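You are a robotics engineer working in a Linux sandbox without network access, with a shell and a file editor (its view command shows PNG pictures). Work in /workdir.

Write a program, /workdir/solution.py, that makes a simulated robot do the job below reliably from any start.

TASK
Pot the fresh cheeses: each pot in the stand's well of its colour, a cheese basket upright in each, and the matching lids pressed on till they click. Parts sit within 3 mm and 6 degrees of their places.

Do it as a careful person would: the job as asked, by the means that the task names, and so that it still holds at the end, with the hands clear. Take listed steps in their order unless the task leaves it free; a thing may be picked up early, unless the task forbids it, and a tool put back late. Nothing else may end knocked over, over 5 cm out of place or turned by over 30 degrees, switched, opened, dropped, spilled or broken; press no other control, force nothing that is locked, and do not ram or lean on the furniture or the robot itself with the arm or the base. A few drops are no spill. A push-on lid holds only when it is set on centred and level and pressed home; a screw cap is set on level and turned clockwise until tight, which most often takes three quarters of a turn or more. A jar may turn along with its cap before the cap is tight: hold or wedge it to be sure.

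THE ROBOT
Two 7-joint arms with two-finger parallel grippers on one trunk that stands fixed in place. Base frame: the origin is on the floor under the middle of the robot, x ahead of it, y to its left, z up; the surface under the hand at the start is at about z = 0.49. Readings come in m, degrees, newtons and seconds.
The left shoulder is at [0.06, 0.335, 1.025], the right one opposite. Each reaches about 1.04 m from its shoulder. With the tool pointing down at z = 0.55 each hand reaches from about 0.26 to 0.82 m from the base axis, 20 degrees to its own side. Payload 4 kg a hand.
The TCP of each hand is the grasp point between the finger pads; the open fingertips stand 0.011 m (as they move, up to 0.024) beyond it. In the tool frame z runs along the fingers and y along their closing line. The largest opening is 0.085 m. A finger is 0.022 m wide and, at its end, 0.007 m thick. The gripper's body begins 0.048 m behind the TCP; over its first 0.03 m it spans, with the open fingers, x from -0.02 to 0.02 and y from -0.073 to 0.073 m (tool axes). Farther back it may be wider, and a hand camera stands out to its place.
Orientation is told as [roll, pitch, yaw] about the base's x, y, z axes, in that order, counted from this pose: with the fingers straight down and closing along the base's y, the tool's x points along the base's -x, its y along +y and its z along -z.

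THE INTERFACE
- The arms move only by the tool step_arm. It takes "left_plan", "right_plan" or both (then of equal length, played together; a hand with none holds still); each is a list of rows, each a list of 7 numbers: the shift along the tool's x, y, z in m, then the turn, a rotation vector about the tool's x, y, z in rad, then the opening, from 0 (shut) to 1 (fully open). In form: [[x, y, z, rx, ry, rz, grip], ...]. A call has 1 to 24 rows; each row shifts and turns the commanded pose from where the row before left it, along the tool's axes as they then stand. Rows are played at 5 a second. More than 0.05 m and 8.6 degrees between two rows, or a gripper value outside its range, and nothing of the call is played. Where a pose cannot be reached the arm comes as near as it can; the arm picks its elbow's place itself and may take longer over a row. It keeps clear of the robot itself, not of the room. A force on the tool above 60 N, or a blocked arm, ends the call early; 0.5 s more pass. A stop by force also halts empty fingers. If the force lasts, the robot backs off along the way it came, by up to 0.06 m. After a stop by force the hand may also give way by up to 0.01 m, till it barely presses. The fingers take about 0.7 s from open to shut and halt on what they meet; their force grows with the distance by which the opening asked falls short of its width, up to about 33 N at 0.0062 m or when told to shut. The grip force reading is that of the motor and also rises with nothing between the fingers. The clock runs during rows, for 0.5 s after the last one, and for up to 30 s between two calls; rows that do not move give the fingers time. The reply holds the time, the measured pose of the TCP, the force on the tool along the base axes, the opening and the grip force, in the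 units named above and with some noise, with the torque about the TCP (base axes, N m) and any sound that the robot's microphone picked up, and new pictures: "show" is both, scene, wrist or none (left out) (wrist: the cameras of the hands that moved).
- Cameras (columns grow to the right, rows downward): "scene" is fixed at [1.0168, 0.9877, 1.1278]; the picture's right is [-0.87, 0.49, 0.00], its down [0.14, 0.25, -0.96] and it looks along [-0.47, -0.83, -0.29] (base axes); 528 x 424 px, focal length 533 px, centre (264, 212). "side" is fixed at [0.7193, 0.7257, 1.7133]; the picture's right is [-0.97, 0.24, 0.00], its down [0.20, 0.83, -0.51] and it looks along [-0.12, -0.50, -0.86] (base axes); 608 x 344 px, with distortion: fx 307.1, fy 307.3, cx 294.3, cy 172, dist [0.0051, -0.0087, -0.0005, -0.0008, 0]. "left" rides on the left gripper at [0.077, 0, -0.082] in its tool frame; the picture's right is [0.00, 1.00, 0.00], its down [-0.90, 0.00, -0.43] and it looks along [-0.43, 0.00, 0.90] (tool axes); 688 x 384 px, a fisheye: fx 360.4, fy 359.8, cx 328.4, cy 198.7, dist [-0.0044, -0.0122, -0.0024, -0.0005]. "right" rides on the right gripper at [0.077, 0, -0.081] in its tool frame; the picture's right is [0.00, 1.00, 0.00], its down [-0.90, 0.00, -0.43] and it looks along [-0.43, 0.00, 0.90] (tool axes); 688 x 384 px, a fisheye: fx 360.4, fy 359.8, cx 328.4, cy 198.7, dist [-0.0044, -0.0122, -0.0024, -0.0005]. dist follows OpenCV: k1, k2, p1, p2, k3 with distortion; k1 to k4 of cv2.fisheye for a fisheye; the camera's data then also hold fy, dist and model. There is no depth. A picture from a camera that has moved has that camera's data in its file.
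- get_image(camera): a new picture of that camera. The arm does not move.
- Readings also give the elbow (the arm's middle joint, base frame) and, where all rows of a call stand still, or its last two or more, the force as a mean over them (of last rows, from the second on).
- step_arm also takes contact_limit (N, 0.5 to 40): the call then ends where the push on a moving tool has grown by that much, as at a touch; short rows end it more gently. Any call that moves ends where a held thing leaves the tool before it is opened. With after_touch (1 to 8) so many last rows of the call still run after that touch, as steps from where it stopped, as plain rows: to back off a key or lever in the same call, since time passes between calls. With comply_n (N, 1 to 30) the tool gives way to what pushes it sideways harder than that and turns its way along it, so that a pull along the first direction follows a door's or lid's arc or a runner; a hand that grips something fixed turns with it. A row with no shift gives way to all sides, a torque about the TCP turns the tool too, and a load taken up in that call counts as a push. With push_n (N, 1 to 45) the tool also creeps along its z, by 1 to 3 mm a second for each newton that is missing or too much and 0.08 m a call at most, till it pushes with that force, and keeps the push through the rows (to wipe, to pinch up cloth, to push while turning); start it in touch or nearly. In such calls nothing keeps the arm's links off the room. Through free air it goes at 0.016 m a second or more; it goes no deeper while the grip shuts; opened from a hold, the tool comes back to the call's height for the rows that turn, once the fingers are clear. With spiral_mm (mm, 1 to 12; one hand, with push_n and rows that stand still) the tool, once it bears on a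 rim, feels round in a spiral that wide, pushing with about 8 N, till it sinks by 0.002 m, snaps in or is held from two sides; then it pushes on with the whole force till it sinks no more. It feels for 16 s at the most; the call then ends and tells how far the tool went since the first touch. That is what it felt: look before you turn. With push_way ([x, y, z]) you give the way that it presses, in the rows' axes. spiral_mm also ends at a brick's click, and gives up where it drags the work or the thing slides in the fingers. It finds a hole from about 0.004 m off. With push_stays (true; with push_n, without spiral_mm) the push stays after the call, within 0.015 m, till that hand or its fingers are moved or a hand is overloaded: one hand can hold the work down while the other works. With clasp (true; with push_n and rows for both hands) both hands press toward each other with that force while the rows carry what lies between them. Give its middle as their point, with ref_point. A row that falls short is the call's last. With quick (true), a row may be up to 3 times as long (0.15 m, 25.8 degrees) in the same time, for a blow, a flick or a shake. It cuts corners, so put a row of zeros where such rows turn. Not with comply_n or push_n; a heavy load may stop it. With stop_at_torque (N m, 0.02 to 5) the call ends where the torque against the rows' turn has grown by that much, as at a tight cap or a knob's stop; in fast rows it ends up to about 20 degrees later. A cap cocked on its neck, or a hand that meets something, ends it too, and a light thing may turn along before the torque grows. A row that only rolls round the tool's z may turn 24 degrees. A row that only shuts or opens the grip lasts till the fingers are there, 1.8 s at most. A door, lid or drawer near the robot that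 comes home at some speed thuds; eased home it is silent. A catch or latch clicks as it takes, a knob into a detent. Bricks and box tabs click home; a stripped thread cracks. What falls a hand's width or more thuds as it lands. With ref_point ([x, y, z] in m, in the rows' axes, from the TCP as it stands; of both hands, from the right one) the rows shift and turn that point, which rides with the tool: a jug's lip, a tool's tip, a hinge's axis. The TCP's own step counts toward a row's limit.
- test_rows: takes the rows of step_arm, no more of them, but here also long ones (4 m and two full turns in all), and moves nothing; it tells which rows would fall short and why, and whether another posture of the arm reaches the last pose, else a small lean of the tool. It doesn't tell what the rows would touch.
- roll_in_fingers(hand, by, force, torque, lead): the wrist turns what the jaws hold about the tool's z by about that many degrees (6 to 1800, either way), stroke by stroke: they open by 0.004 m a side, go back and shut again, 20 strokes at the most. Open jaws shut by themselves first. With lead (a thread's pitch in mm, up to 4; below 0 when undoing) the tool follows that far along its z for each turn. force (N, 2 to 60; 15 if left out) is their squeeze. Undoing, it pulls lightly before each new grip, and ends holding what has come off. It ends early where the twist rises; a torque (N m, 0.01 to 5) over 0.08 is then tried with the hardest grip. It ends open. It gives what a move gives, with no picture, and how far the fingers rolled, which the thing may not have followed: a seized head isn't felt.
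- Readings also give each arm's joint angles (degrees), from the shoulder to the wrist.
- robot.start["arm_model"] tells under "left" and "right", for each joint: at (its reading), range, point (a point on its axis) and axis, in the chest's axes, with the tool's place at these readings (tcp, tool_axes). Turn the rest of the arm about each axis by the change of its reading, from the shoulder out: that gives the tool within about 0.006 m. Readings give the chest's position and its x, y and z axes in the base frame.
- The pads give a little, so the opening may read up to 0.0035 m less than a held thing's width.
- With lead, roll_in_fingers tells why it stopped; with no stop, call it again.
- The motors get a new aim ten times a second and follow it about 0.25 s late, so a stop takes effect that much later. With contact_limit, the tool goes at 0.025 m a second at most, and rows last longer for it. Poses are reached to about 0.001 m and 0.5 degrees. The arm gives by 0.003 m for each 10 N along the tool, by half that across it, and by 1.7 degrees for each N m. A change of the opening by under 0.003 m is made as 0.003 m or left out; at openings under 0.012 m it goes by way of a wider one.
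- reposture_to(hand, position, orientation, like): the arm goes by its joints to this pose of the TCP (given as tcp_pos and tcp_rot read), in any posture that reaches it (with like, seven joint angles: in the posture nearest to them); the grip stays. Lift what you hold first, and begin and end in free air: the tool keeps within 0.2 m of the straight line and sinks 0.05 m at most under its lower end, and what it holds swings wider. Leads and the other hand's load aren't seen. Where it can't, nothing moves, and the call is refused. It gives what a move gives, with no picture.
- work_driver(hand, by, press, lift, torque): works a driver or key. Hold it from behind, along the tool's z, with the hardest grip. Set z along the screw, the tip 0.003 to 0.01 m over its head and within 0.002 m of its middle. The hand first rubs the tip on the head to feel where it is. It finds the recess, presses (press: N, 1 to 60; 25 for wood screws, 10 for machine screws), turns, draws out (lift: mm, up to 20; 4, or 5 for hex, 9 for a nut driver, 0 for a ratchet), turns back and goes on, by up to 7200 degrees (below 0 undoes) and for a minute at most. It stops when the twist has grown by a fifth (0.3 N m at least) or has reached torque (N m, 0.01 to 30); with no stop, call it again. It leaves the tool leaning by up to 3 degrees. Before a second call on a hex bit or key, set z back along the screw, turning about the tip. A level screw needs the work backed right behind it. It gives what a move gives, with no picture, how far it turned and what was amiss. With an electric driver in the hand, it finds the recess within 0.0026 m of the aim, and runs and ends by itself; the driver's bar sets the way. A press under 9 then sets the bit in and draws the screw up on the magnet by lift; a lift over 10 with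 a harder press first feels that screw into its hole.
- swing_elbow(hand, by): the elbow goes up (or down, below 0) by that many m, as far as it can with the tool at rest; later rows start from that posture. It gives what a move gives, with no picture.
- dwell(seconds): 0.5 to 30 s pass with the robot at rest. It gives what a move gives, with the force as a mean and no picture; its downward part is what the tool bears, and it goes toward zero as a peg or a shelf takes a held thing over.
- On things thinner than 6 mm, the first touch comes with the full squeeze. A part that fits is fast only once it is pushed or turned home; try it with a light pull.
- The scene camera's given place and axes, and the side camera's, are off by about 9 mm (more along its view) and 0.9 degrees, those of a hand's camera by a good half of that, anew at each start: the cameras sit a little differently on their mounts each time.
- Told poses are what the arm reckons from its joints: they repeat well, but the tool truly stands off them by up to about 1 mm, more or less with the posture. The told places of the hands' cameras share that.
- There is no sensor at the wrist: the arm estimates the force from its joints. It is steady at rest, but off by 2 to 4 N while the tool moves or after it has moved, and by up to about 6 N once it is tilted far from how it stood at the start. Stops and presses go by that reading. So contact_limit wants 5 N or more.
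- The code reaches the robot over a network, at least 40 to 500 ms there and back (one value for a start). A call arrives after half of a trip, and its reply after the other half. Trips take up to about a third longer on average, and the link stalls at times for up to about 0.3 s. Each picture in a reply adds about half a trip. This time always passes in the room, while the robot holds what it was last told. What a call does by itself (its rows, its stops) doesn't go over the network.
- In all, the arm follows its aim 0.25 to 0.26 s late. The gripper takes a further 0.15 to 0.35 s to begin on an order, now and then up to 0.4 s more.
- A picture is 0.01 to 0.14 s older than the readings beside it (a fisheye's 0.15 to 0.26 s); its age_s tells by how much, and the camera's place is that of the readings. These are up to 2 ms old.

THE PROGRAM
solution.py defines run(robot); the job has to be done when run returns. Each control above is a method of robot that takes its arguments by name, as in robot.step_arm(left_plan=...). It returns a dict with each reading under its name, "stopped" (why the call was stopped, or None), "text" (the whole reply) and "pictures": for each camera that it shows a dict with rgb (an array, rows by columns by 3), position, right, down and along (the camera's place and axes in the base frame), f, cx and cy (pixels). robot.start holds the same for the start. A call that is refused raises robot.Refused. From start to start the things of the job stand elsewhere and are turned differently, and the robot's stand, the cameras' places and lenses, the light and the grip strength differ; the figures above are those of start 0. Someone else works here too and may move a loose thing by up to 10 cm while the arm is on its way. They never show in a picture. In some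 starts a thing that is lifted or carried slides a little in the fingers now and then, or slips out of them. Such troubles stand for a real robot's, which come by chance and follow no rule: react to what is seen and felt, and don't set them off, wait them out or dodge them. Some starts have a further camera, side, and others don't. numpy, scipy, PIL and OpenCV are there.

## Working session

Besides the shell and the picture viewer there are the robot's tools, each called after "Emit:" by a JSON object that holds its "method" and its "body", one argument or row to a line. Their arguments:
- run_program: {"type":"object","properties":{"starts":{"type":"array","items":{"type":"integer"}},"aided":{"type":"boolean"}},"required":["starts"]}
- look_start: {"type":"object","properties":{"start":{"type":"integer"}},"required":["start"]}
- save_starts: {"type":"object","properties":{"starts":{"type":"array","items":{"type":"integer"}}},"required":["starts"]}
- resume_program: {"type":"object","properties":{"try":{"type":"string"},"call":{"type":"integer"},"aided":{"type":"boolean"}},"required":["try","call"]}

Start 0 reads:
time_s: 0.0
left_tcp_pos: [0.4375, 0.1416, 1.1045]
left_tcp_rot: [0.0, 0.0, 0.0]
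left_ft_force: [0.0, 0.0, 0.0]
left_wrist_torque: [-0.01, 0.0, 0.0]
left_grip_width: 0.0852
left_grasp_force: 0.1
left_joint angles: [4.6, 17.5, -31.0, 77.5, 8.9, 87.4, 145.2]
left_elbow: [0.1829, 0.326, 1.4269]
right_tcp_pos: [0.4228, -0.1806, 1.0652]
right_tcp_rot: [0.0, 0.2, 0.0]
right_ft_force: [-0.2, 0.0, 0.2]
right_wrist_torque: [-0.01, -0.05, 0.0]
right_grip_width: 0.0852
right_grasp_force: 0.2
right_joint angles: [-18.5, 19.6, -56.4, 88.4, 16.4, 81.0, 141.0]
right_elbow: [0.1869, -0.3811, 1.423]
chest position: [-0.0001, -0.0002, 1.0249]
chest axes: [[1.0, 0.0, 0.0], [0.0, 1.0, 0.0], [0.0, 0.0, 1.0]]
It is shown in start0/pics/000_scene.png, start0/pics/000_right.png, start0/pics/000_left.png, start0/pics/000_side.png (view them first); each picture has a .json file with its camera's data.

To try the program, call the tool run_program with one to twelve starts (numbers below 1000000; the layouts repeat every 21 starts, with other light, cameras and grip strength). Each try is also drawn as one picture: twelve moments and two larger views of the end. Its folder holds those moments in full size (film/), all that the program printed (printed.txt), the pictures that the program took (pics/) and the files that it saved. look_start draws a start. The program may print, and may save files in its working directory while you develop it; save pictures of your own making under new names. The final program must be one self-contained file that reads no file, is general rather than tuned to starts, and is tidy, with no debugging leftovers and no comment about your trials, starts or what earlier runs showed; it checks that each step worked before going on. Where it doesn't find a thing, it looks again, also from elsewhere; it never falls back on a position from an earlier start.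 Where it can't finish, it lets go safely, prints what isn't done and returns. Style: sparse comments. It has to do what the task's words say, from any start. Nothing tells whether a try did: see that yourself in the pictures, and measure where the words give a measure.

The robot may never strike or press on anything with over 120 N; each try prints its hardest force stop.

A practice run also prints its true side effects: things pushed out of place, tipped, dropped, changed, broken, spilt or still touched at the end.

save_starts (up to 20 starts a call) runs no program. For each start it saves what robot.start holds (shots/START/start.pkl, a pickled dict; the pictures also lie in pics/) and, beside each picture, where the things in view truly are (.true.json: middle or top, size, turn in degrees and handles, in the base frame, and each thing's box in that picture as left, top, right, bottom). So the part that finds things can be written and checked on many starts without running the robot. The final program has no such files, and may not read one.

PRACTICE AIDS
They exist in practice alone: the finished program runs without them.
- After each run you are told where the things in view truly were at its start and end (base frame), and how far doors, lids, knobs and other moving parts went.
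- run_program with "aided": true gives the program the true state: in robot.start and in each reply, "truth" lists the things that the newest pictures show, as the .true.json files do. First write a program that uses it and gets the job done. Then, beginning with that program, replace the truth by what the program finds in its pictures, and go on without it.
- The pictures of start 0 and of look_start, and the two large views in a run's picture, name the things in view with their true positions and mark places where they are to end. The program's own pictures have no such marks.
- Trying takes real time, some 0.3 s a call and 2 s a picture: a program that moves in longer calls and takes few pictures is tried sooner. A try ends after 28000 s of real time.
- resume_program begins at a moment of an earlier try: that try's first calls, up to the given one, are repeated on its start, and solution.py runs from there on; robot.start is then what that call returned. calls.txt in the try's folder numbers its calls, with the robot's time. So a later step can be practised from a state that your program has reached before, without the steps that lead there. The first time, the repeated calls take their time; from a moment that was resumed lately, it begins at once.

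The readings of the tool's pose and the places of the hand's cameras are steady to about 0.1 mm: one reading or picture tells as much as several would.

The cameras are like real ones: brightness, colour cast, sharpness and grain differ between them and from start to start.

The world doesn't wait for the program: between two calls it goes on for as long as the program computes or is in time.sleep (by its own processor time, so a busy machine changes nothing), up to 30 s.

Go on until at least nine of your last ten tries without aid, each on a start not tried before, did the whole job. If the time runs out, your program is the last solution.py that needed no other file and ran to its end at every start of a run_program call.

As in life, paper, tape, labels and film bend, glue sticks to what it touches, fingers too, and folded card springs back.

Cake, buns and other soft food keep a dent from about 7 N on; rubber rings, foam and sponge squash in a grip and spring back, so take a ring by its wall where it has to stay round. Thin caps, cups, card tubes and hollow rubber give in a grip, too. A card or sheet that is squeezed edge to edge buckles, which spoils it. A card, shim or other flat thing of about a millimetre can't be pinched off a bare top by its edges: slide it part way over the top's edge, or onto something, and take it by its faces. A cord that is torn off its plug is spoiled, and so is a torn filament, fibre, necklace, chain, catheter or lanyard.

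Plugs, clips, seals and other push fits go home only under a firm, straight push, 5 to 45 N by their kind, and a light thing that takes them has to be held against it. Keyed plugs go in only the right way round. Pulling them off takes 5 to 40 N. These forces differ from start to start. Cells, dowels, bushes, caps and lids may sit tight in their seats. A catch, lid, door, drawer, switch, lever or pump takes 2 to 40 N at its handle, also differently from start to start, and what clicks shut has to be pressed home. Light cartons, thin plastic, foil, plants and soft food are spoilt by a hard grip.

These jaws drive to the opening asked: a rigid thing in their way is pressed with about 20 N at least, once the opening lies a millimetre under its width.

```bash
cd /workdir; ls -laR . | head -60; nproc; free -g; python3 -c "import numpy, scipy, cv2, PIL; print(numpy.__version__, scipy.__version__, cv2.__version__, PIL.__version__)"; python3 --version; pip list 2>/dev/null
```

```text
.:
total 16
drwxr-xr-x  4 agent agent 4096 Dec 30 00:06 .
drwxr-xr-x 22 root  root  4096 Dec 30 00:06 ..
drwxr-xr-x  2 agent agent 4096 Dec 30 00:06 pics
drwxr-xr-x  3 agent agent 4096 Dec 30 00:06 start0

./pics:
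total 8
drwxr-xr-x 2 agent agent 4096 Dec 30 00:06 .
drwxr-xr-x 4 agent agent 4096 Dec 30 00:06 ..

./start0:
total 12
drwxr-xr-x 3 agent agent 4096 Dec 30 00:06 .
drwxr-xr-x 4 agent agent 4096 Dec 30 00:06 ..
drwxr-xr-x 2 agent agent 4096 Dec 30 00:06 pics

./start0/pics:
total 1624
drwxr-xr-x 2 agent agent   4096 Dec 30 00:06 .
drwxr-xr-x 3 agent agent   4096 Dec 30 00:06 ..
-rw-r--r-- 1 agent agent    275 Jan  1  1970 000_left.json
-rw-r--r-- 1 agent agent 431661 Jan  1  1970 000_left.png
-rw-r--r-- 1 agent agent    276 Jan  1  1970 000_right.json
-rw-r--r-- 1 agent agent 424132 Jan  1  1970 000_right.png
-rw-r--r-- 1 agent agent    197 Jan  1  1970 000_scene.json
-rw-r--r-- 1 agent agent 405962 Jan  1  1970 000_scene.png
-rw-r--r-- 1 agent agent    275 Jan  1  1970 000_side.json
-rw-r--r-- 1 agent agent 367212 Jan  1  1970 000_side.png
2
               total        used        free      shared  buff/cache   available
Mem:               3           0           3           0           0           3
Swap:              0           0           0
2.3.5 1.16.1 4.12.0 12.3.0
Python 3.13.15
```

View /workdir/start0/pics/000_scene.png

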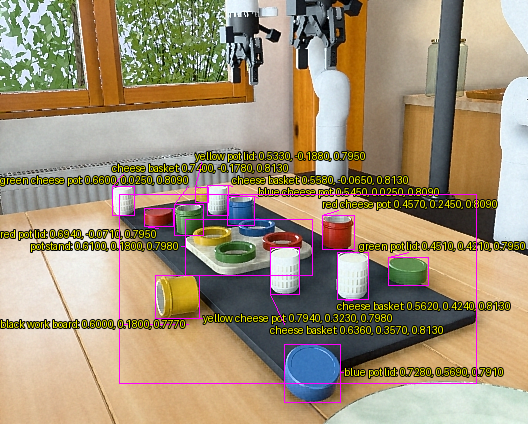

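View /workdir/start0/pics/000_right.png

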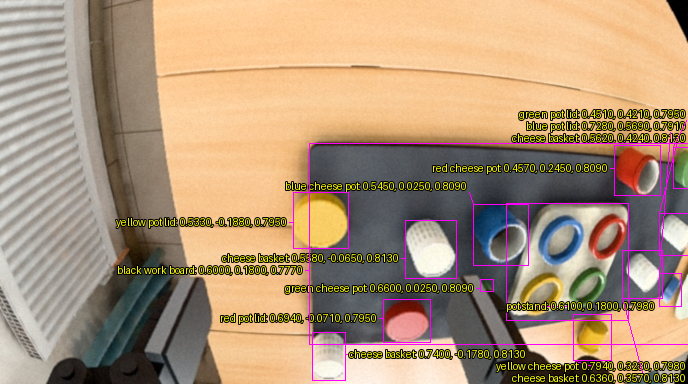

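View /workdir/start0/pics/000_left.png

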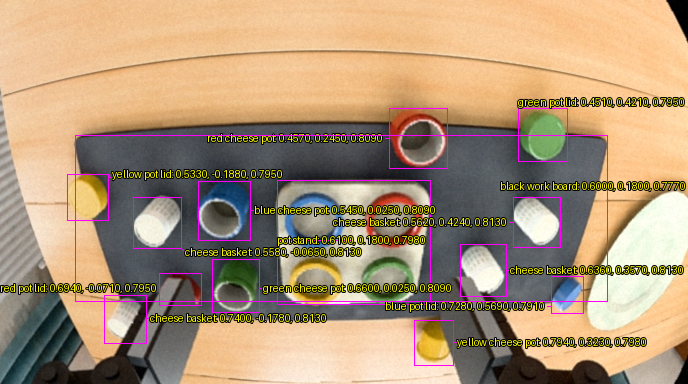

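View /workdir/start0/pics/000_side.png

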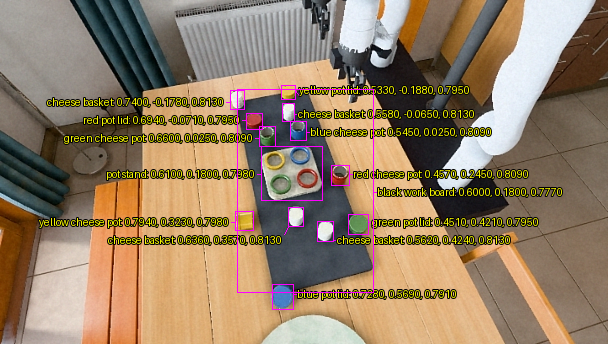

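Emit:
{"method": "save_starts", "body": {
  "starts": [0,1,2,3,4,5,6,7,8,9,10,11,12,13,14,15,16,17,18,19]
}}

```text
shots/0: start.pkl, pics/000_scene.true.json, pics/000_right.true.json, pics/000_left.true.json, pics/000_side.true.json
shots/1: start.pkl, pics/000_scene.true.json, pics/000_right.true.json, pics/000_left.true.json, pics/000_side.true.json
shots/2: start.pkl, pics/000_scene.true.json, pics/000_right.true.json, pics/000_left.true.json, pics/000_side.true.json
shots/3: start.pkl, pics/000_scene.true.json, pics/000_right.true.json, pics/000_left.true.json, pics/000_side.true.json
shots/4: start.pkl, pics/000_scene.true.json, pics/000_right.true.json, pics/000_left.true.json, pics/000_side.true.json
shots/5: start.pkl, pics/000_scene.true.json, pics/000_right.true.json, pics/000_left.true.json, pics/000_side.true.json
shots/6: start.pkl, pics/000_scene.true.json, pics/000_right.true.json, pics/000_left.true.json, pics/000_side.true.json
shots/7: start.pkl, pics/000_scene.true.json, pics/000_right.true.json, pics/000_left.true.json, pics/000_side.true.json
shots/8: start.pkl, pics/000_scene.true.json, pics/000_right.true.json, pics/000_left.true.json, pics/000_side.true.json
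shots/9: start.pkl, pics/000_scene.true.json, pics/000_right.true.json, pics/000_left.true.json, pics/000_side.true.json
shots/10: start.pkl, pics/000_scene.true.json, pics/000_right.true.json, pics/000_left.true.json, pics/000_side.true.json
shots/11: start.pkl, pics/000_scene.true.json, pics/000_right.true.json, pics/000_left.true.json, pics/000_side.true.json
shots/12: start.pkl, pics/000_scene.true.json, pics/000_right.true.json, pics/000_left.true.json, pics/000_side.true.json
shots/13: start.pkl, pics/000_scene.true.json, pics/000_right.true.json, pics/000_left.true.json, pics/000_side.true.json
shots/14: start.pkl, pics/000_scene.true.json, pics/000_right.true.json, pics/000_left.true.json, pics/000_side.true.json
shots/15: start.pkl, pics/000_scene.true.json, pics/000_right.true.json, pics/000_left.true.json, pics/000_side.true.json
shots/16: start.pkl, pics/000_scene.true.json, pics/000_right.true.json, pics/000_left.true.json, pics/000_side.true.json
shots/17: start.pkl, pics/000_scene.true.json, pics/000_right.true.json, pics/000_left.true.json, pics/000_side.true.json
shots/18: start.pkl, pics/000_scene.true.json, pics/000_right.true.json, pics/000_left.true.json, pics/000_side.true.json
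shots/19: start.pkl, pics/000_scene.true.json, pics/000_right.true.json, pics/000_left.true.json, pics/000_side.true.json
```

```bash
cd /workdir; cat start0/pics/*.json; ls -R . | head -60
```

```text
{"position": [0.3603, 0.1417, 1.1849], "right": [-0.0014, 1.0, -0.0006], "down": [0.9031, 0.0015, 0.4296], "along": [0.4296, 0.0001, -0.9031], "f": 360.4, "cx": 328.4, "cy": 198.7, "fy": 359.8, "dist": [-0.0044, -0.0122, -0.0024, -0.0005], "model": "fisheye", "age_s": 0.186}{"position": [0.3464, -0.1805, 1.1456], "right": [-0.0015, 1.0, -0.0015], "down": [0.9044, 0.002, 0.4267], "along": [0.4267, -0.0007, -0.9044], "f": 360.4, "cx": 328.4, "cy": 198.7, "fy": 359.8, "dist": [-0.0044, -0.0122, -0.0024, -0.0005], "model": "fisheye", "age_s": 0.182}{"position": [1.0168, 0.9877, 1.1278], "right": [-0.8722, 0.4892, 0.0], "down": [0.1418, 0.2529, -0.957], "along": [-0.4682, -0.8347, -0.2899], "f": 533.4, "cx": 264.0, "cy": 212.0, "age_s": 0.112}{"position": [0.7193, 0.7257, 1.7133], "right": [-0.971, 0.239, 0.0], "down": [0.205, 0.8327, -0.5144], "along": [-0.1229, -0.4995, -0.8575], "f": 307.1, "cx": 294.3, "cy": 172.0, "fy": 307.3, "dist": [0.0051, -0.0087, -0.0005, -0.0008, 0], "model": "radial", "age_s": 0.108}.:
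pics
shots
start0

./pics:

./shots:
0
1
10
11
12
13
14
15
16
17
18
19
2
3
4
5
6
7
8
9

./shots/0:
pics
start.pkl

./shots/0/pics:
000_left.json
000_left.png
000_left.true.json
000_right.json
000_right.png
000_right.true.json
000_scene.json
000_scene.png
000_scene.true.json
000_side.json
000_side.png
000_side.true.json

./shots/1:
pics
start.pkl

./shots/1/pics:
000_left.json
000_left.png
000_left.true.json
000_right.json
000_right.png
000_right.true.json
000_scene.json
000_scene.png
```

```bash
cd /workdir; cat shots/0/pics/000_side.true.json; echo; python3 -c "
import pickle
s=pickle.load(open('shots/0/start.pkl','rb'))
for k,v in s.items():
    if k=='pictures':
        for c,p in v.items(): print(c,{a:(b if a!='rgb' else b.shape) for a,b in p.items()})
    else: print(k,':',v)
"
```

```text
{"time_s": 0.0, "things": [{"name": "pot stand", "centre": [0.61, 0.18, 0.798], "size": [0.188, 0.184, 0.028], "yaw": -90.0, "tilt": 0, "foot_top_z": [0.784, 0.812], "box": [261, 146, 322, 200]}, {"name": "red cheese pot", "centre": [0.457, 0.245, 0.809], "size": [0.058, 0.057, 0.05], "yaw": 94.0, "tilt": 0, "foot_top_z": [0.784, 0.834], "box": [331, 165, 349, 185]}, {"name": "cheese basket", "centre": [0.562, 0.424, 0.813], "size": [0.044, 0.044, 0.058], "yaw": -109.0, "tilt": 0, "foot_top_z": [0.784, 0.842], "box": [317, 221, 333, 241]}, {"name": "blue cheese pot", "centre": [0.545, 0.025, 0.809], "size": [0.058, 0.057, 0.05], "yaw": -90.0, "tilt": 0, "foot_top_z": [0.784, 0.834], "box": [290, 121, 306, 140]}, {"name": "cheese basket", "centre": [0.558, -0.065, 0.813], "size": [0.044, 0.044, 0.058], "yaw": 94.0, "tilt": 0, "foot_top_z": [0.784, 0.842], "box": [282, 103, 294, 121]}, {"name": "green cheese pot", "centre": [0.66, 0.025, 0.809], "size": [0.058, 0.057, 0.05], "yaw":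 -90.0, "tilt": 0, "foot_top_z": [0.784, 0.834], "box": [259, 126, 275, 146]}, {"name": "cheese basket", "centre": [0.74, -0.178, 0.813], "size": [0.044, 0.044, 0.058], "yaw": 95.0, "tilt": 0, "foot_top_z": [0.784, 0.842], "box": [230, 90, 244, 109]}, {"name": "yellow cheese pot", "centre": [0.794, 0.323, 0.798], "size": [0.058, 0.057, 0.05], "yaw": 87.0, "tilt": 86, "foot_top_z": [0.761, 0.834], "box": [235, 211, 253, 230]}, {"name": "cheese basket", "centre": [0.636, 0.357, 0.813], "size": [0.044, 0.044, 0.058], "yaw": -80.0, "tilt": 0, "foot_top_z": [0.784, 0.842], "box": [288, 207, 303, 226]}, {"name": "red pot lid", "centre": [0.694, -0.071, 0.795], "size": [0.059, 0.059, 0.023], "yaw": 132.0, "tilt": 0, "foot_top_z": [0.784, 0.807], "box": [246, 113, 262, 129]}, {"name": "blue pot lid", "centre": [0.728, 0.569, 0.791], "size": [0.059, 0.059, 0.023], "yaw": 140.0, "tilt": 20, "foot_top_z": [0.766, 0.816], "box": [272, 284, 293, 309]}, {"name": "green pot lid", "centre": [0.451, 0.421, 0.795], "size": [0.059, 0.059, 0.023], "yaw": -30.0, "tilt": 0, "foot_top_z": [0.784, 0.807], "box": [348, 214, 368, 234]}, {"name": "yellow pot lid", "centre": [0.533, -0.188, 0.795], "size": [0.059, 0.059, 0.023], "yaw": 20.0, "tilt": 0, "foot_top_z": [0.784, 0.807], "box": [281, 85, 295, 99]}, {"name": "black work board", "centre": [0.6, 0.18, 0.777], "size": [0.76, 0.3, 0.014], "yaw": -90.0, "tilt": 0, "foot_top_z": [0.77, 0.784], "box": [237, 89, 373, 292]}]}
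stopped : None
text : time_s: 0.0
left_tcp_pos: [0.4375, 0.1416, 1.1045]
left_tcp_rot: [0.0, 0.0, 0.0]
left_ft_force: [0.0, 0.0, 0.0]
left_wrist_torque: [-0.01, 0.0, 0.0]
left_grip_width: 0.0852
left_grasp_force: 0.1
left_joint angles: [4.6, 17.5, -31.0, 77.5, 8.9, 87.4, 145.2]
left_elbow: [0.1829, 0.326, 1.4269]
right_tcp_pos: [0.4228, -0.1806, 1.0652]
right_tcp_rot: [0.0, 0.2, 0.0]
right_ft_force: [-0.2, 0.0, 0.2]
right_wrist_torque: [-0.01, -0.05, 0.0]
right_grip_width: 0.0852
right_grasp_force: 0.2
right_joint angles: [-18.5, 19.6, -56.4, 88.4, 16.4, 81.0, 141.0]
right_elbow: [0.1869, -0.3811, 1.423]
chest position: [-0.0001, -0.0002, 1.0249]
chest axes: [[1.0, 0.0, 0.0], [0.0, 1.0, 0.0], [0.0, 0.0, 1.0]]
time_s : 0.0
left_tcp_pos : [0.4375, 0.1416, 1.1045]
left_tcp_rot : [0.0, 0.0, 0.0]
left_ft_force : [0.0, 0.0, 0.0]
left_wrist_torque : [-0.01, 0.0, 0.0]
left_grip_width : 0.0852
left_grasp_force : 0.1
left_joint angles : [4.6, 17.5, -31.0, 77.5, 8.9, 87.4, 145.2]
left_elbow : [0.1829, 0.326, 1.4269]
right_tcp_pos : [0.4228, -0.1806, 1.0652]
right_tcp_rot : [0.0, 0.2, 0.0]
right_ft_force : [-0.2, 0.0, 0.2]
right_wrist_torque : [-0.01, -0.05, 0.0]
right_grip_width : 0.0852
right_grasp_force : 0.2
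right_joint angles : [-18.5, 19.6, -56.4, 88.4, 16.4, 81.0, 141.0]
right_elbow : [0.1869, -0.3811, 1.423]
chest position : [-0.0001, -0.0002, 1.0249]
chest axes : [[1.0, 0.0, 0.0], [0.0, 1.0, 0.0], [0.0, 0.0, 1.0]]
scene {'position': array([1.0168, 0.9877, 1.1278]), 'right': array([-0.8722,  0.4892,  0.    ]), 'down': array([ 0.1418,  0.2529, -0.957 ]), 'along': array([-0.4682, -0.8347, -0.2899]), 'f': 533.4, 'cx': 264.0, 'cy': 212.0, 'age_s': 0.112, 'rgb': (424, 528, 3)}
right {'position': array([ 0.3464, -0.1805,  1.1456]), 'right': array([-0.0015,  1.    , -0.0015]), 'down': array([0.9044, 0.002 , 0.4267]), 'along': array([ 4.267e-01, -7.000e-04, -9.044e-01]), 'f': 360.4, 'cx': 328.4, 'cy': 198.7, 'fy': 359.8, 'dist': array([-0.0044, -0.0122, -0.0024, -0.0005]), 'model': 'fisheye', 'age_s': 0.182, 'rgb': (384, 688, 3)}
left {'position': array([0.3603, 0.1417, 1.1849]), 'right': array([-1.4e-03,  1.0e+00, -6.0e-04]), 'down': array([0.9031, 0.0015, 0.4296]), 'along': array([ 4.296e-01,  1.000e-04, -9.031e-01]), 'f': 360.4, 'cx': 328.4, 'cy': 198.7, 'fy': 359.8, 'dist': array([-0.0044, -0.0122, -0.0024, -0.0005]), 'model': 'fisheye', 'age_s': 0.186, 'rgb': (384, 688, 3)}
side {'position': array([0.7193, 0.7257, 1.7133]), 'right': array([-0.971,  0.239,  0.   ]), 'down': array([ 0.205 ,  0.8327, -0.5144]), 'along': array([-0.1229, -0.4995, -0.8575]), 'f': 307.1, 'cx': 294.3, 'cy': 172.0, 'fy': 307.3, 'dist': array([ 0.0051, -0.0087, -0.0005, -0.0008,  0.    ]), 'model': 'radial', 'age_s': 0.108, 'rgb': (344, 608, 3)}
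arm_model : {'left': {'at': [4.58, 17.5, -31.0, 77.5, 8.91, 87.44, 145.17], 'range': [[-175.0, 175.0], [-126.0, 126.0], [-175.0, 175.0], [2.0, 145.0], [-175.0, 175.0], [-117.0, 117.0], [-175.0, 175.0]], 'point': [[0.06, 0.33, -0.1284], [0.0604, 0.3354, 0.0], [0.124, 0.3367, 0.2006], [0.1835, 0.3264, 0.4023], [0.3509, 0.2024, 0.3939], [0.4377, 0.1418, 0.3891], [0.4375, 0.1417, 0.2216]], 'axis': [[0.0, 0.0, -1.0], [0.0798, 0.9968, 0.0], [0.2997, -0.024, 0.9537], [0.5581, 0.8152, -0.1549], [0.8203, -0.5702, -0.0451], [0.5708, 0.8211, -0.0001], [-0.0004, 0.0002, -1.0]], 'slides': [False, False, False, False, False, False, False], 'tcp': [0.4375, 0.1417, 0.0796], 'tool_axes': [[-1.0, -0.0005, 0.0004], [-0.0005, 1.0, 0.0002], [-0.0004, 0.0002, -1.0]]}, 'right': {'at': [-18.51, 19.62, -56.41, 88.4, 16.37, 81.02, 141.04], 'range': [[-175.0, 175.0], [-126.0, 126.0], [-175.0, 175.0], [2.0, 145.0], [-175.0, 175.0], [-117.0, 117.0], [-175.0, 175.0]], 'point': [[0.06, -0.33, -0.1284], [0.0583, -0.3351, 0.0], [0.1233, -0.3636, 0.1982], [0.1866, -0.3811, 0.3981], [0.3429, -0.2467, 0.3667], [0.4241, -0.1807, 0.3498], [0.4234, -0.1807, 0.1823]], 'axis': [[0.0, 0.0, 1.0], [0.3175, 0.9482, 0.0], [-0.3185, 0.1066, -0.9419], [-0.5684, 0.7737, 0.2798], [-0.7672, -0.6213, 0.1594], [-0.6291, 0.7773, 0.0016], [0.0035, 0.0008, 1.0]], 'slides': [False, False, False, False, False, False, False], 'tcp': [0.4229, -0.1808, 0.0403], 'tool_axes': [[-1.0, -0.0005, 0.0035], [-0.0005, 1.0, -0.0008], [-0.0035, -0.0008, -1.0]]}}
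```

Emit:
{"method": "save_starts", "body": {
  "starts": [20,21,22,23,24,25,26,27,28,29,30,31,32,33,34,35,36,37,38,39]
}}

```text
shots/20: start.pkl, pics/000_scene.true.json, pics/000_right.true.json, pics/000_left.true.json, pics/000_side.true.json
shots/21: start.pkl, pics/000_scene.true.json, pics/000_right.true.json, pics/000_left.true.json, pics/000_side.true.json
shots/22: start.pkl, pics/000_scene.true.json, pics/000_right.true.json, pics/000_left.true.json, pics/000_side.true.json
shots/23: start.pkl, pics/000_scene.true.json, pics/000_right.true.json, pics/000_left.true.json, pics/000_side.true.json
shots/24: start.pkl, pics/000_scene.true.json, pics/000_right.true.json, pics/000_left.true.json, pics/000_side.true.json
shots/25: start.pkl, pics/000_scene.true.json, pics/000_right.true.json, pics/000_left.true.json, pics/000_side.true.json
shots/26: start.pkl, pics/000_scene.true.json, pics/000_right.true.json, pics/000_left.true.json, pics/000_side.true.json
shots/27: start.pkl, pics/000_scene.true.json, pics/000_right.true.json, pics/000_left.true.json, pics/000_side.true.json
shots/28: start.pkl, pics/000_scene.true.json, pics/000_right.true.json, pics/000_left.true.json, pics/000_side.true.json
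shots/29: start.pkl, pics/000_scene.true.json, pics/000_right.true.json, pics/000_left.true.json, pics/000_side.true.json
shots/30: start.pkl, pics/000_scene.true.json, pics/000_right.true.json, pics/000_left.true.json, pics/000_side.true.json
shots/31: start.pkl, pics/000_scene.true.json, pics/000_right.true.json, pics/000_left.true.json, pics/000_side.true.json
shots/32: start.pkl, pics/000_scene.true.json, pics/000_right.true.json, pics/000_left.true.json, pics/000_side.true.json
shots/33: start.pkl, pics/000_scene.true.json, pics/000_right.true.json, pics/000_left.true.json, pics/000_side.true.json
shots/34: start.pkl, pics/000_scene.true.json, pics/000_right.true.json, pics/000_left.true.json, pics/000_side.true.json
shots/35: start.pkl, pics/000_scene.true.json, pics/000_right.true.json, pics/000_left.true.json, pics/000_side.true.json
shots/36: start.pkl, pics/000_scene.true.json, pics/000_right.true.json, pics/000_left.true.json, pics/000_side.true.json
shots/37: start.pkl, pics/000_scene.true.json, pics/000_right.true.json, pics/000_left.true.json, pics/000_side.true.json
shots/38: start.pkl, pics/000_scene.true.json, pics/000_right.true.json, pics/000_left.true.json, pics/000_side.true.json
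shots/39: start.pkl, pics/000_scene.true.json, pics/000_right.true.json, pics/000_left.true.json, pics/000_side.true.json
```

```bash
cd /workdir; mkdir -p dev; cat > dev/tr.py <<'E'
import json,glob,pickle,sys
def truth(s):
    best={}
    out=[]
    for f in glob.glob(f'/workdir/shots/{s}/pics/*.true.json'):
        for t in json.load(open(f))['things']:
            k=(t['name'],tuple(t['centre']))
            if k not in best: best[k]=t
    return sorted(best.values(),key=lambda t:t['name'])
def start(s): return pickle.load(open(f'/workdir/shots/{s}/start.pkl','rb'))
if __name__=='__main__':
    for s in map(int,sys.argv[1:]):
        st=start(s)
        print('==',s,list(st['pictures']),st['left_tcp_pos'],st['right_tcp_pos'],st['chest position'])
        for t in truth(s): print('  ',t['name'].ljust(20),t['centre'],t['size'],t['yaw'],t['tilt'],t['foot_top_z'],{k:v for k,v in t.items() if k not in('name','centre','size','yaw','tilt','foot_top_z','box')} or '')
E
python3 dev/tr.py 1 2 3 4 5 6 7 8 9 10 21 22
```

```text
== 1 ['scene', 'right', 'left', 'side'] [0.5228, 0.1483, 1.0323] [0.4073, -0.2136, 1.0874] [-0.0001, -0.0, 1.0249]
   black work board     [0.6, 0.18, 0.777] [0.76, 0.3, 0.014] -90.0 0 [0.77, 0.784] 
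   blue cheese pot      [0.545, 0.025, 0.809] [0.058, 0.057, 0.05] -90.0 0 [0.784, 0.834] 
   blue pot lid         [0.695, 0.531, 0.795] [0.059, 0.059, 0.023] -13.0 0 [0.784, 0.807] 
   cheese basket        [0.557, 0.494, 0.813] [0.044, 0.044, 0.058] 12.0 0 [0.784, 0.842] 
   cheese basket        [0.574, -0.046, 0.813] [0.044, 0.044, 0.058] -33.0 0 [0.784, 0.842] 
   cheese basket        [0.711, -0.147, 0.813] [0.044, 0.044, 0.058] -177.0 0 [0.784, 0.842] 
   cheese basket        [0.651, 0.364, 0.813] [0.044, 0.044, 0.058] 171.0 0 [0.784, 0.842] 
   green cheese pot     [0.7, 0.03, 0.809] [0.058, 0.057, 0.05] -134.0 0 [0.784, 0.834] 
   green pot lid        [0.437, 0.453, 0.791] [0.059, 0.059, 0.023] -47.0 21 [0.766, 0.817] 
   pot stand            [0.61, 0.18, 0.798] [0.188, 0.184, 0.028] -90.0 0 [0.784, 0.812] 
   red cheese pot       [0.515, 0.329, 0.809] [0.058, 0.057, 0.05] 84.0 0 [0.784, 0.834] 
   red pot lid          [0.624, -0.153, 0.795] [0.059, 0.059, 0.023] -9.0 0 [0.784, 0.807] 
   yellow cheese pot    [0.727, 0.357, 0.809] [0.058, 0.057, 0.05] 179.0 0 [0.784, 0.834] 
   yellow pot lid       [0.511, -0.181, 0.795] [0.059, 0.059, 0.023] 94.0 0 [0.784, 0.807] 
== 2 ['scene', 'right', 'left', 'side'] [0.4484, 0.1038, 1.0593] [0.4066, -0.2144, 1.0958] [-0.0001, 0.0, 1.0249]
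   black work board     [0.648, 0.123, 0.777] [0.76, 0.3, 0.014] -90.0 0 [0.77, 0.784] 
   blue cheese pot      [0.593, -0.032, 0.809] [0.058, 0.057, 0.05] -90.0 0 [0.784, 0.834] 
   blue pot lid         [0.7, 0.418, 0.795] [0.059, 0.059, 0.023] 102.0 0 [0.784, 0.807] 
   cheese basket        [0.566, 0.361, 0.813] [0.044, 0.044, 0.058] 31.0 0 [0.784, 0.842] 
   cheese basket        [0.639, -0.11, 0.813] [0.044, 0.044, 0.058] 104.0 0 [0.784, 0.842] 
   cheese basket        [0.68, -0.175, 0.813] [0.044, 0.044, 0.058] -4.0 0 [0.784, 0.842] 
   cheese basket        [0.793, 0.281, 0.813] [0.044, 0.044, 0.058] 3.0 0 [0.784, 0.842] 
   green cheese pot     [0.797, 0.029, 0.809] [0.058, 0.057, 0.05] 10.0 0 [0.784, 0.834] 
   green pot lid        [0.526, 0.446, 0.795] [0.059, 0.059, 0.023] -11.0 0 [0.784, 0.807] 
   pot stand            [0.658, 0.123, 0.798] [0.188, 0.184, 0.028] -90.0 0 [0.784, 0.812] 
   red cheese pot       [0.593, 0.278, 0.809] [0.058, 0.057, 0.05] -90.0 0 [0.784, 0.834] 
   red pot lid          [0.69, -0.269, 0.792] [0.059, 0.059, 0.023] 155.0 22 [0.766, 0.817] 
   yellow cheese pot    [0.69, 0.318, 0.809] [0.058, 0.057, 0.05] 48.0 0 [0.784, 0.834] 
   yellow pot lid       [0.526, -0.177, 0.795] [0.059, 0.059, 0.023] 148.0 0 [0.784, 0.807] 
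== 3 ['scene', 'right', 'left', 'side'] [0.5289, 0.124, 1.0289] [0.41, -0.2087, 1.1261] [-0.0, -0.0001, 1.0249]
   black work board     [0.6, 0.13, 0.777] [0.76, 0.3, 0.014] -90.0 0 [0.77, 0.784] 
   blue cheese pot      [0.545, -0.025, 0.809] [0.058, 0.057, 0.05] -90.0 0 [0.784, 0.834] 
   blue pot lid         [0.701, 0.481, 0.795] [0.059, 0.059, 0.023] 29.0 0 [0.784, 0.807] 
   cheese basket        [0.394, 0.389, 0.792] [0.044, 0.044, 0.058] 89.0 90 [0.762, 0.822] 
   cheese basket        [0.547, -0.147, 0.813] [0.044, 0.044, 0.058] 47.0 0 [0.784, 0.842] 
   cheese basket        [0.725, -0.169, 0.813] [0.044, 0.044, 0.058] 166.0 0 [0.784, 0.842] 
   cheese basket        [0.626, 0.393, 0.813] [0.044, 0.044, 0.058] 92.0 0 [0.784, 0.842] 
   green cheese pot     [0.707, -0.025, 0.809] [0.058, 0.057, 0.05] 22.0 0 [0.784, 0.834] 
   green pot lid        [0.58, 0.465, 0.795] [0.059, 0.059, 0.023] -168.0 0 [0.784, 0.807] 
   pot stand            [0.61, 0.13, 0.798] [0.188, 0.184, 0.028] -90.0 0 [0.784, 0.812] 
   red cheese pot       [0.525, 0.299, 0.809] [0.058, 0.057, 0.05] -17.0 0 [0.784, 0.834] 
   red pot lid          [0.614, -0.229, 0.795] [0.059, 0.059, 0.023] 77.0 0 [0.784, 0.807] 
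   yellow cheese pot    [0.74, 0.331, 0.809] [0.058, 0.057, 0.05] -78.0 0 [0.784, 0.834] 
   yellow pot lid       [0.471, -0.253, 0.792] [0.059, 0.059, 0.023] 145.0 22 [0.767, 0.816] 
== 4 ['scene', 'right', 'left', 'side'] [0.4306, 0.16, 1.0687] [0.4947, -0.2252, 1.0375] [-0.0003, 0.0, 1.0248]
   black work board     [0.6, 0.18, 0.777] [0.76, 0.3, 0.014] -90.0 0 [0.77, 0.784] 
   blue cheese pot      [0.545, 0.025, 0.809] [0.058, 0.057, 0.05] -90.0 0 [0.784, 0.834] 
   blue pot lid         [0.609, 0.546, 0.795] [0.059, 0.059, 0.023] -15.0 0 [0.784, 0.807] 
   cheese basket        [0.706, 0.493, 0.813] [0.044, 0.044, 0.058] -165.0 0 [0.784, 0.842] 
   cheese basket        [0.513, -0.117, 0.813] [0.044, 0.044, 0.058] 156.0 0 [0.784, 0.842] 
   cheese basket        [0.612, -0.085, 0.813] [0.044, 0.044, 0.058] 92.0 0 [0.784, 0.842] 
   cheese basket        [0.808, 0.279, 0.792] [0.044, 0.044, 0.058] -88.0 90 [0.763, 0.82] 
   green cheese pot     [0.769, 0.138, 0.803] [0.058, 0.057, 0.05] 115.0 25 [0.764, 0.841] 
   green pot lid        [0.499, 0.5, 0.795] [0.059, 0.059, 0.023] -94.0 0 [0.784, 0.807] 
   pot stand            [0.591, 0.183, 0.798] [0.188, 0.184, 0.028] -73.0 0 [0.784, 0.812] 
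   red cheese pot       [0.484, 0.399, 0.809] [0.058, 0.057, 0.05] 16.0 0 [0.784, 0.834] 
   red pot lid          [0.686, -0.185, 0.795] [0.059, 0.059, 0.023] 163.0 0 [0.784, 0.807] 
   yellow cheese pot    [0.655, 0.39, 0.809] [0.058, 0.057, 0.05] -21.0 0 [0.784, 0.834] 
   yellow pot lid       [0.516, -0.226, 0.789] [0.059, 0.059, 0.023] -72.0 15 [0.768, 0.81] 
== 5 ['scene', 'right', 'left', 'side'] [0.5154, 0.1714, 1.0382] [0.4784, -0.258, 1.0727] [-0.0, 0.0001, 1.0248]
   black work board     [0.6, 0.13, 0.777] [0.76, 0.3, 0.014] -90.0 0 [0.77, 0.784] 
   blue cheese pot      [0.521, -0.038, 0.809] [0.058, 0.057, 0.05] -1.0 0 [0.784, 0.834] 
   blue pot lid         [0.465, 0.417, 0.795] [0.059, 0.059, 0.023] 0.0 0 [0.784, 0.807] 
   cheese basket        [0.633, 0.496, 0.813] [0.044, 0.044, 0.058] 111.0 0 [0.784, 0.842] 
   cheese basket        [0.473, -0.231, 0.813] [0.044, 0.044, 0.058] 87.0 0 [0.784, 0.842] 
   cheese basket        [0.631, -0.12, 0.813] [0.044, 0.044, 0.058] -171.0 0 [0.784, 0.842] 
   cheese basket        [0.636, 0.349, 0.813] [0.044, 0.044, 0.058] 103.0 0 [0.784, 0.842] 
   green cheese pot     [0.742, -0.016, 0.809] [0.058, 0.057, 0.05] -174.0 0 [0.784, 0.834] 
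   green pot lid        [0.739, 0.498, 0.792] [0.059, 0.059, 0.023] -82.0 23 [0.765, 0.819] 
   pot stand            [0.61, 0.13, 0.798] [0.188, 0.184, 0.028] -90.0 0 [0.784, 0.812] 
   red cheese pot       [0.499, 0.288, 0.809] [0.058, 0.057, 0.05] -27.0 0 [0.784, 0.834] 
   red pot lid          [0.758, -0.153, 0.793] [0.059, 0.059, 0.023] 26.0 25 [0.766, 0.82] 
   yellow cheese pot    [0.769, 0.31, 0.803] [0.058, 0.057, 0.05] 175.0 25 [0.767, 0.839] 
   yellow pot lid       [0.579, -0.246, 0.795] [0.059, 0.059, 0.023] 66.0 0 [0.784, 0.807] 
== 6 ['scene', 'right', 'left', 'side'] [0.4961, 0.2224, 1.0634] [0.4332, -0.156, 1.1249] [-0.0001, -0.0, 1.0248]
   black work board     [0.6, 0.23, 0.777] [0.76, 0.3, 0.014] -90.0 0 [0.77, 0.784] 
   blue cheese pot      [0.533, 0.046, 0.809] [0.058, 0.057, 0.05] 66.0 0 [0.784, 0.834] 
   blue pot lid         [0.614, 0.593, 0.795] [0.059, 0.059, 0.023] -73.0 0 [0.784, 0.807] 
   cheese basket        [0.545, 0.47, 0.813] [0.044, 0.044, 0.058] -90.0 0 [0.784, 0.842] 
   cheese basket        [0.527, -0.189, 0.799] [0.044, 0.044, 0.058] 116.0 0 [0.77, 0.828] 
   cheese basket        [0.626, -0.026, 0.813] [0.044, 0.044, 0.058] 134.0 0 [0.784, 0.842] 
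   cheese basket        [0.681, 0.456, 0.813] [0.044, 0.044, 0.058] 0.0 0 [0.784, 0.842] 
   green cheese pot     [0.795, 0.145, 0.797] [0.058, 0.057, 0.05] -88.0 86 [0.757, 0.837] 
   green pot lid        [0.508, 0.548, 0.795] [0.059, 0.059, 0.023] -149.0 0 [0.784, 0.807] 
   pot stand            [0.61, 0.23, 0.798] [0.188, 0.184, 0.028] -90.0 0 [0.784, 0.812] 
   red cheese pot       [0.429, 0.326, 0.802] [0.058, 0.057, 0.05] -13.0 23 [0.766, 0.839] 
   red pot lid          [0.723, -0.107, 0.795] [0.059, 0.059, 0.023] 142.0 0 [0.784, 0.807] 
   yellow cheese pot    [0.77, 0.275, 0.803] [0.058, 0.057, 0.05] -42.0 25 [0.763, 0.842] 
   yellow pot lid       [0.514, -0.09, 0.795] [0.059, 0.059, 0.023] -21.0 0 [0.784, 0.807] 
== 7 ['scene', 'right', 'left', 'side'] [0.4443, 0.119, 1.1011] [0.3916, -0.2429, 1.1122] [0.0001, -0.0, 1.0247]
   black work board     [0.6, 0.13, 0.777] [0.76, 0.3, 0.014] -90.0 0 [0.77, 0.784] 
   blue cheese pot      [0.539, -0.018, 0.809] [0.058, 0.057, 0.05] -81.0 0 [0.784, 0.834] 
   blue pot lid         [0.704, 0.465, 0.795] [0.059, 0.059, 0.023] -139.0 0 [0.784, 0.807] 
   cheese basket        [0.602, 0.366, 0.813] [0.044, 0.044, 0.058] 135.0 0 [0.784, 0.842] 
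   cheese basket        [0.545, -0.11, 0.813] [0.044, 0.044, 0.058] -90.0 0 [0.784, 0.842] 
   cheese basket        [0.717, -0.101, 0.813] [0.044, 0.044, 0.058] -64.0 0 [0.784, 0.842] 
   cheese basket        [0.807, 0.162, 0.792] [0.044, 0.044, 0.058] 93.0 90 [0.767, 0.816] 
   green cheese pot     [0.66, -0.025, 0.809] [0.058, 0.057, 0.05] -90.0 0 [0.784, 0.834] 
   green pot lid        [0.575, 0.466, 0.795] [0.059, 0.059, 0.023] 6.0 0 [0.784, 0.807] 
   pot stand            [0.61, 0.13, 0.798] [0.188, 0.184, 0.028] -90.0 0 [0.784, 0.812] 
   red cheese pot       [0.545, 0.285, 0.809] [0.058, 0.057, 0.05] -90.0 0 [0.784, 0.834] 
   red pot lid          [0.642, -0.18, 0.795] [0.059, 0.059, 0.023] 174.0 0 [0.784, 0.807] 
   yellow cheese pot    [0.719, 0.338, 0.809] [0.058, 0.057, 0.05] -21.0 0 [0.784, 0.834] 
   yellow pot lid       [0.492, -0.209, 0.795] [0.059, 0.059, 0.023] 98.0 0 [0.784, 0.807] 
== 8 ['scene', 'right', 'left', 'side'] [0.5123, 0.1823, 1.0289] [0.453, -0.3004, 1.0277] [0.0, -0.0001, 1.0248]
   black work board     [0.65, 0.13, 0.777] [0.76, 0.3, 0.014] -90.0 0 [0.77, 0.784] 
   blue cheese pot      [0.595, -0.025, 0.809] [0.058, 0.057, 0.05] -90.0 0 [0.784, 0.834] 
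   blue pot lid         [0.773, 0.522, 0.791] [0.059, 0.059, 0.023] -149.0 20 [0.766, 0.816] 
   cheese basket        [0.515, 0.44, 0.813] [0.044, 0.044, 0.058] -142.0 0 [0.784, 0.842] 
   cheese basket        [0.613, -0.106, 0.813] [0.044, 0.044, 0.058] 73.0 0 [0.784, 0.842] 
   cheese basket        [0.731, -0.114, 0.813] [0.044, 0.044, 0.058] -24.0 0 [0.784, 0.842] 
   cheese basket        [0.756, 0.357, 0.813] [0.044, 0.044, 0.058] -87.0 0 [0.784, 0.842] 
   green cheese pot     [0.754, -0.028, 0.809] [0.058, 0.057, 0.05] -40.0 0 [0.784, 0.834] 
   green pot lid        [0.683, 0.517, 0.793] [0.059, 0.059, 0.023] -176.0 25 [0.769, 0.817] 
   pot stand            [0.66, 0.13, 0.798] [0.188, 0.184, 0.028] -90.0 0 [0.784, 0.812] 
   red cheese pot       [0.566, 0.283, 0.809] [0.058, 0.057, 0.05] -45.0 0 [0.784, 0.834] 
   red pot lid          [0.739, -0.214, 0.795] [0.059, 0.059, 0.023] -71.0 0 [0.784, 0.807] 
   yellow cheese pot    [0.774, 0.281, 0.809] [0.058, 0.057, 0.05] 16.0 0 [0.784, 0.834] 
   yellow pot lid       [0.564, -0.277, 0.789] [0.059, 0.059, 0.023] -20.0 15 [0.768, 0.81] 
== 9 ['scene', 'right', 'left', 'side'] [0.4506, 0.0882, 1.0694] [0.459, -0.2917, 1.0991] [-0.0001, -0.0001, 1.0246]
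   black work board     [0.65, 0.13, 0.777] [0.76, 0.3, 0.014] -90.0 0 [0.77, 0.784] 
   blue cheese pot      [0.595, -0.025, 0.809] [0.058, 0.057, 0.05] -90.0 0 [0.784, 0.834] 
   blue pot lid         [0.683, 0.485, 0.795] [0.059, 0.059, 0.023] -89.0 0 [0.784, 0.807] 
   cheese basket        [0.507, 0.444, 0.813] [0.044, 0.044, 0.058] -161.0 0 [0.784, 0.842] 
   cheese basket        [0.595, -0.11, 0.813] [0.044, 0.044, 0.058] -90.0 0 [0.784, 0.842] 
   cheese basket        [0.669, -0.219, 0.813] [0.044, 0.044, 0.058] 47.0 0 [0.784, 0.842] 
   cheese basket        [0.79, 0.252, 0.813] [0.044, 0.044, 0.058] 170.0 0 [0.784, 0.842] 
   green cheese pot     [0.71, -0.025, 0.809] [0.058, 0.057, 0.05] -90.0 0 [0.784, 0.834] 
   green pot lid        [0.59, 0.458, 0.795] [0.059, 0.059, 0.023] 180.0 0 [0.784, 0.807] 
   pot stand            [0.66, 0.13, 0.798] [0.188, 0.184, 0.028] -90.0 0 [0.784, 0.812] 
   red cheese pot       [0.52, 0.316, 0.809] [0.058, 0.057, 0.05] -136.0 0 [0.784, 0.834] 
   red pot lid          [0.758, -0.23, 0.795] [0.059, 0.059, 0.023] 146.0 0 [0.784, 0.807] 
   yellow cheese pot    [0.71, 0.285, 0.809] [0.058, 0.057, 0.05] -90.0 0 [0.784, 0.834] 
   yellow pot lid       [0.563, -0.28, 0.788] [0.059, 0.059, 0.023] 17.0 14 [0.768, 0.809] 
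== 10 ['scene', 'right', 'left', 'side'] [0.4753, 0.2632, 1.0282] [0.4991, -0.2153, 1.0295] [-0.0001, -0.0, 1.0248]
   black work board     [0.6, 0.23, 0.777] [0.76, 0.3, 0.014] -90.0 0 [0.77, 0.784] 
   blue cheese pot      [0.529, 0.042, 0.809] [0.058, 0.057, 0.05] 167.0 0 [0.784, 0.834] 
   blue pot lid         [0.69, 0.603, 0.795] [0.059, 0.059, 0.023] -53.0 0 [0.784, 0.807] 
   cheese basket        [0.522, 0.491, 0.813] [0.044, 0.044, 0.058] -7.0 0 [0.784, 0.842] 
   cheese basket        [0.547, -0.082, 0.813] [0.044, 0.044, 0.058] 83.0 0 [0.784, 0.842] 
   cheese basket        [0.73, -0.048, 0.813] [0.044, 0.044, 0.058] -87.0 0 [0.784, 0.842] 
   cheese basket        [0.813, 0.423, 0.792] [0.044, 0.044, 0.058] 91.0 90 [0.761, 0.822] 
   green cheese pot     [0.77, 0.171, 0.803] [0.058, 0.057, 0.05] 114.0 24 [0.764, 0.841] 
   green pot lid        [0.54, 0.558, 0.795] [0.059, 0.059, 0.023] 180.0 0 [0.784, 0.807] 
   pot stand            [0.61, 0.23, 0.798] [0.188, 0.184, 0.028] -90.0 0 [0.784, 0.812] 
   red cheese pot       [0.403, 0.332, 0.797] [0.058, 0.057, 0.05] -80.0 86 [0.755, 0.839] 
   red pot lid          [0.728, -0.125, 0.795] [0.059, 0.059, 0.023] -158.0 0 [0.784, 0.807] 
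   yellow cheese pot    [0.636, 0.507, 0.809] [0.058, 0.057, 0.05] -65.0 0 [0.784, 0.834] 
   yellow pot lid       [0.524, -0.17, 0.79] [0.059, 0.059, 0.023] 10.0 18 [0.768, 0.811] 
== 21 ['scene', 'right', 'left', 'side'] [0.4221, 0.1834, 1.106] [0.4021, -0.2226, 1.1303] [0.0, 0.0002, 1.025]
   black work board     [0.6, 0.18, 0.777] [0.76, 0.3, 0.014] -90.0 0 [0.77, 0.784] 
   blue cheese pot      [0.545, 0.025, 0.809] [0.058, 0.057, 0.05] -90.0 0 [0.784, 0.834] 
   blue pot lid         [0.729, 0.569, 0.791] [0.059, 0.059, 0.023] 140.0 20 [0.766, 0.816] 
   cheese basket        [0.562, 0.424, 0.813] [0.044, 0.044, 0.058] -109.0 0 [0.784, 0.842] 
   cheese basket        [0.558, -0.065, 0.813] [0.044, 0.044, 0.058] 93.0 0 [0.784, 0.842] 
   cheese basket        [0.74, -0.178, 0.813] [0.044, 0.044, 0.058] 95.0 0 [0.784, 0.842] 
   cheese basket        [0.636, 0.357, 0.813] [0.044, 0.044, 0.058] -80.0 0 [0.784, 0.842] 
   green cheese pot     [0.66, 0.025, 0.809] [0.058, 0.057, 0.05] -90.0 0 [0.784, 0.834] 
   green pot lid        [0.451, 0.421, 0.795] [0.059, 0.059, 0.023] -30.0 0 [0.784, 0.807] 
   pot stand            [0.61, 0.18, 0.798] [0.188, 0.184, 0.028] -90.0 0 [0.784, 0.812] 
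   red cheese pot       [0.457, 0.245, 0.809] [0.058, 0.057, 0.05] 94.0 0 [0.784, 0.834] 
   red pot lid          [0.694, -0.071, 0.795] [0.059, 0.059, 0.023] 131.0 0 [0.784, 0.807] 
   yellow cheese pot    [0.794, 0.322, 0.798] [0.058, 0.057, 0.05] 87.0 86 [0.761, 0.834] 
   yellow pot lid       [0.533, -0.188, 0.795] [0.059, 0.059, 0.023] 20.0 0 [0.784, 0.807] 
== 22 ['scene', 'right', 'left', 'side'] [0.4415, 0.1287, 1.1189] [0.4076, -0.2132, 1.1201] [-0.0001, 0.0001, 1.0249]
   black work board     [0.6, 0.18, 0.777] [0.76, 0.3, 0.014] -90.0 0 [0.77, 0.784] 
   blue cheese pot      [0.545, 0.025, 0.809] [0.058, 0.057, 0.05] -90.0 0 [0.784, 0.834] 
   blue pot lid         [0.695, 0.531, 0.795] [0.059, 0.059, 0.023] -13.0 0 [0.784, 0.807] 
   cheese basket        [0.557, 0.494, 0.813] [0.044, 0.044, 0.058] 12.0 0 [0.784, 0.842] 
   cheese basket        [0.574, -0.046, 0.813] [0.044, 0.044, 0.058] -33.0 0 [0.784, 0.842] 
   cheese basket        [0.711, -0.147, 0.813] [0.044, 0.044, 0.058] -177.0 0 [0.784, 0.842] 
   cheese basket        [0.651, 0.364, 0.813] [0.044, 0.044, 0.058] 171.0 0 [0.784, 0.842] 
   green cheese pot     [0.7, 0.03, 0.809] [0.058, 0.057, 0.05] -134.0 0 [0.784, 0.834] 
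   green pot lid        [0.437, 0.453, 0.791] [0.059, 0.059, 0.023] -47.0 21 [0.766, 0.817] 
   pot stand            [0.61, 0.18, 0.798] [0.188, 0.184, 0.028] -90.0 0 [0.784, 0.812] 
   red cheese pot       [0.515, 0.329, 0.809] [0.058, 0.057, 0.05] 84.0 0 [0.784, 0.834] 
   red pot lid          [0.624, -0.153, 0.795] [0.059, 0.059, 0.023] -9.0 0 [0.784, 0.807] 
   yellow cheese pot    [0.727, 0.357, 0.809] [0.058, 0.057, 0.05] 179.0 0 [0.784, 0.834] 
   yellow pot lid       [0.511, -0.181, 0.795] [0.059, 0.059, 0.023] 94.0 0 [0.784, 0.807] 
```

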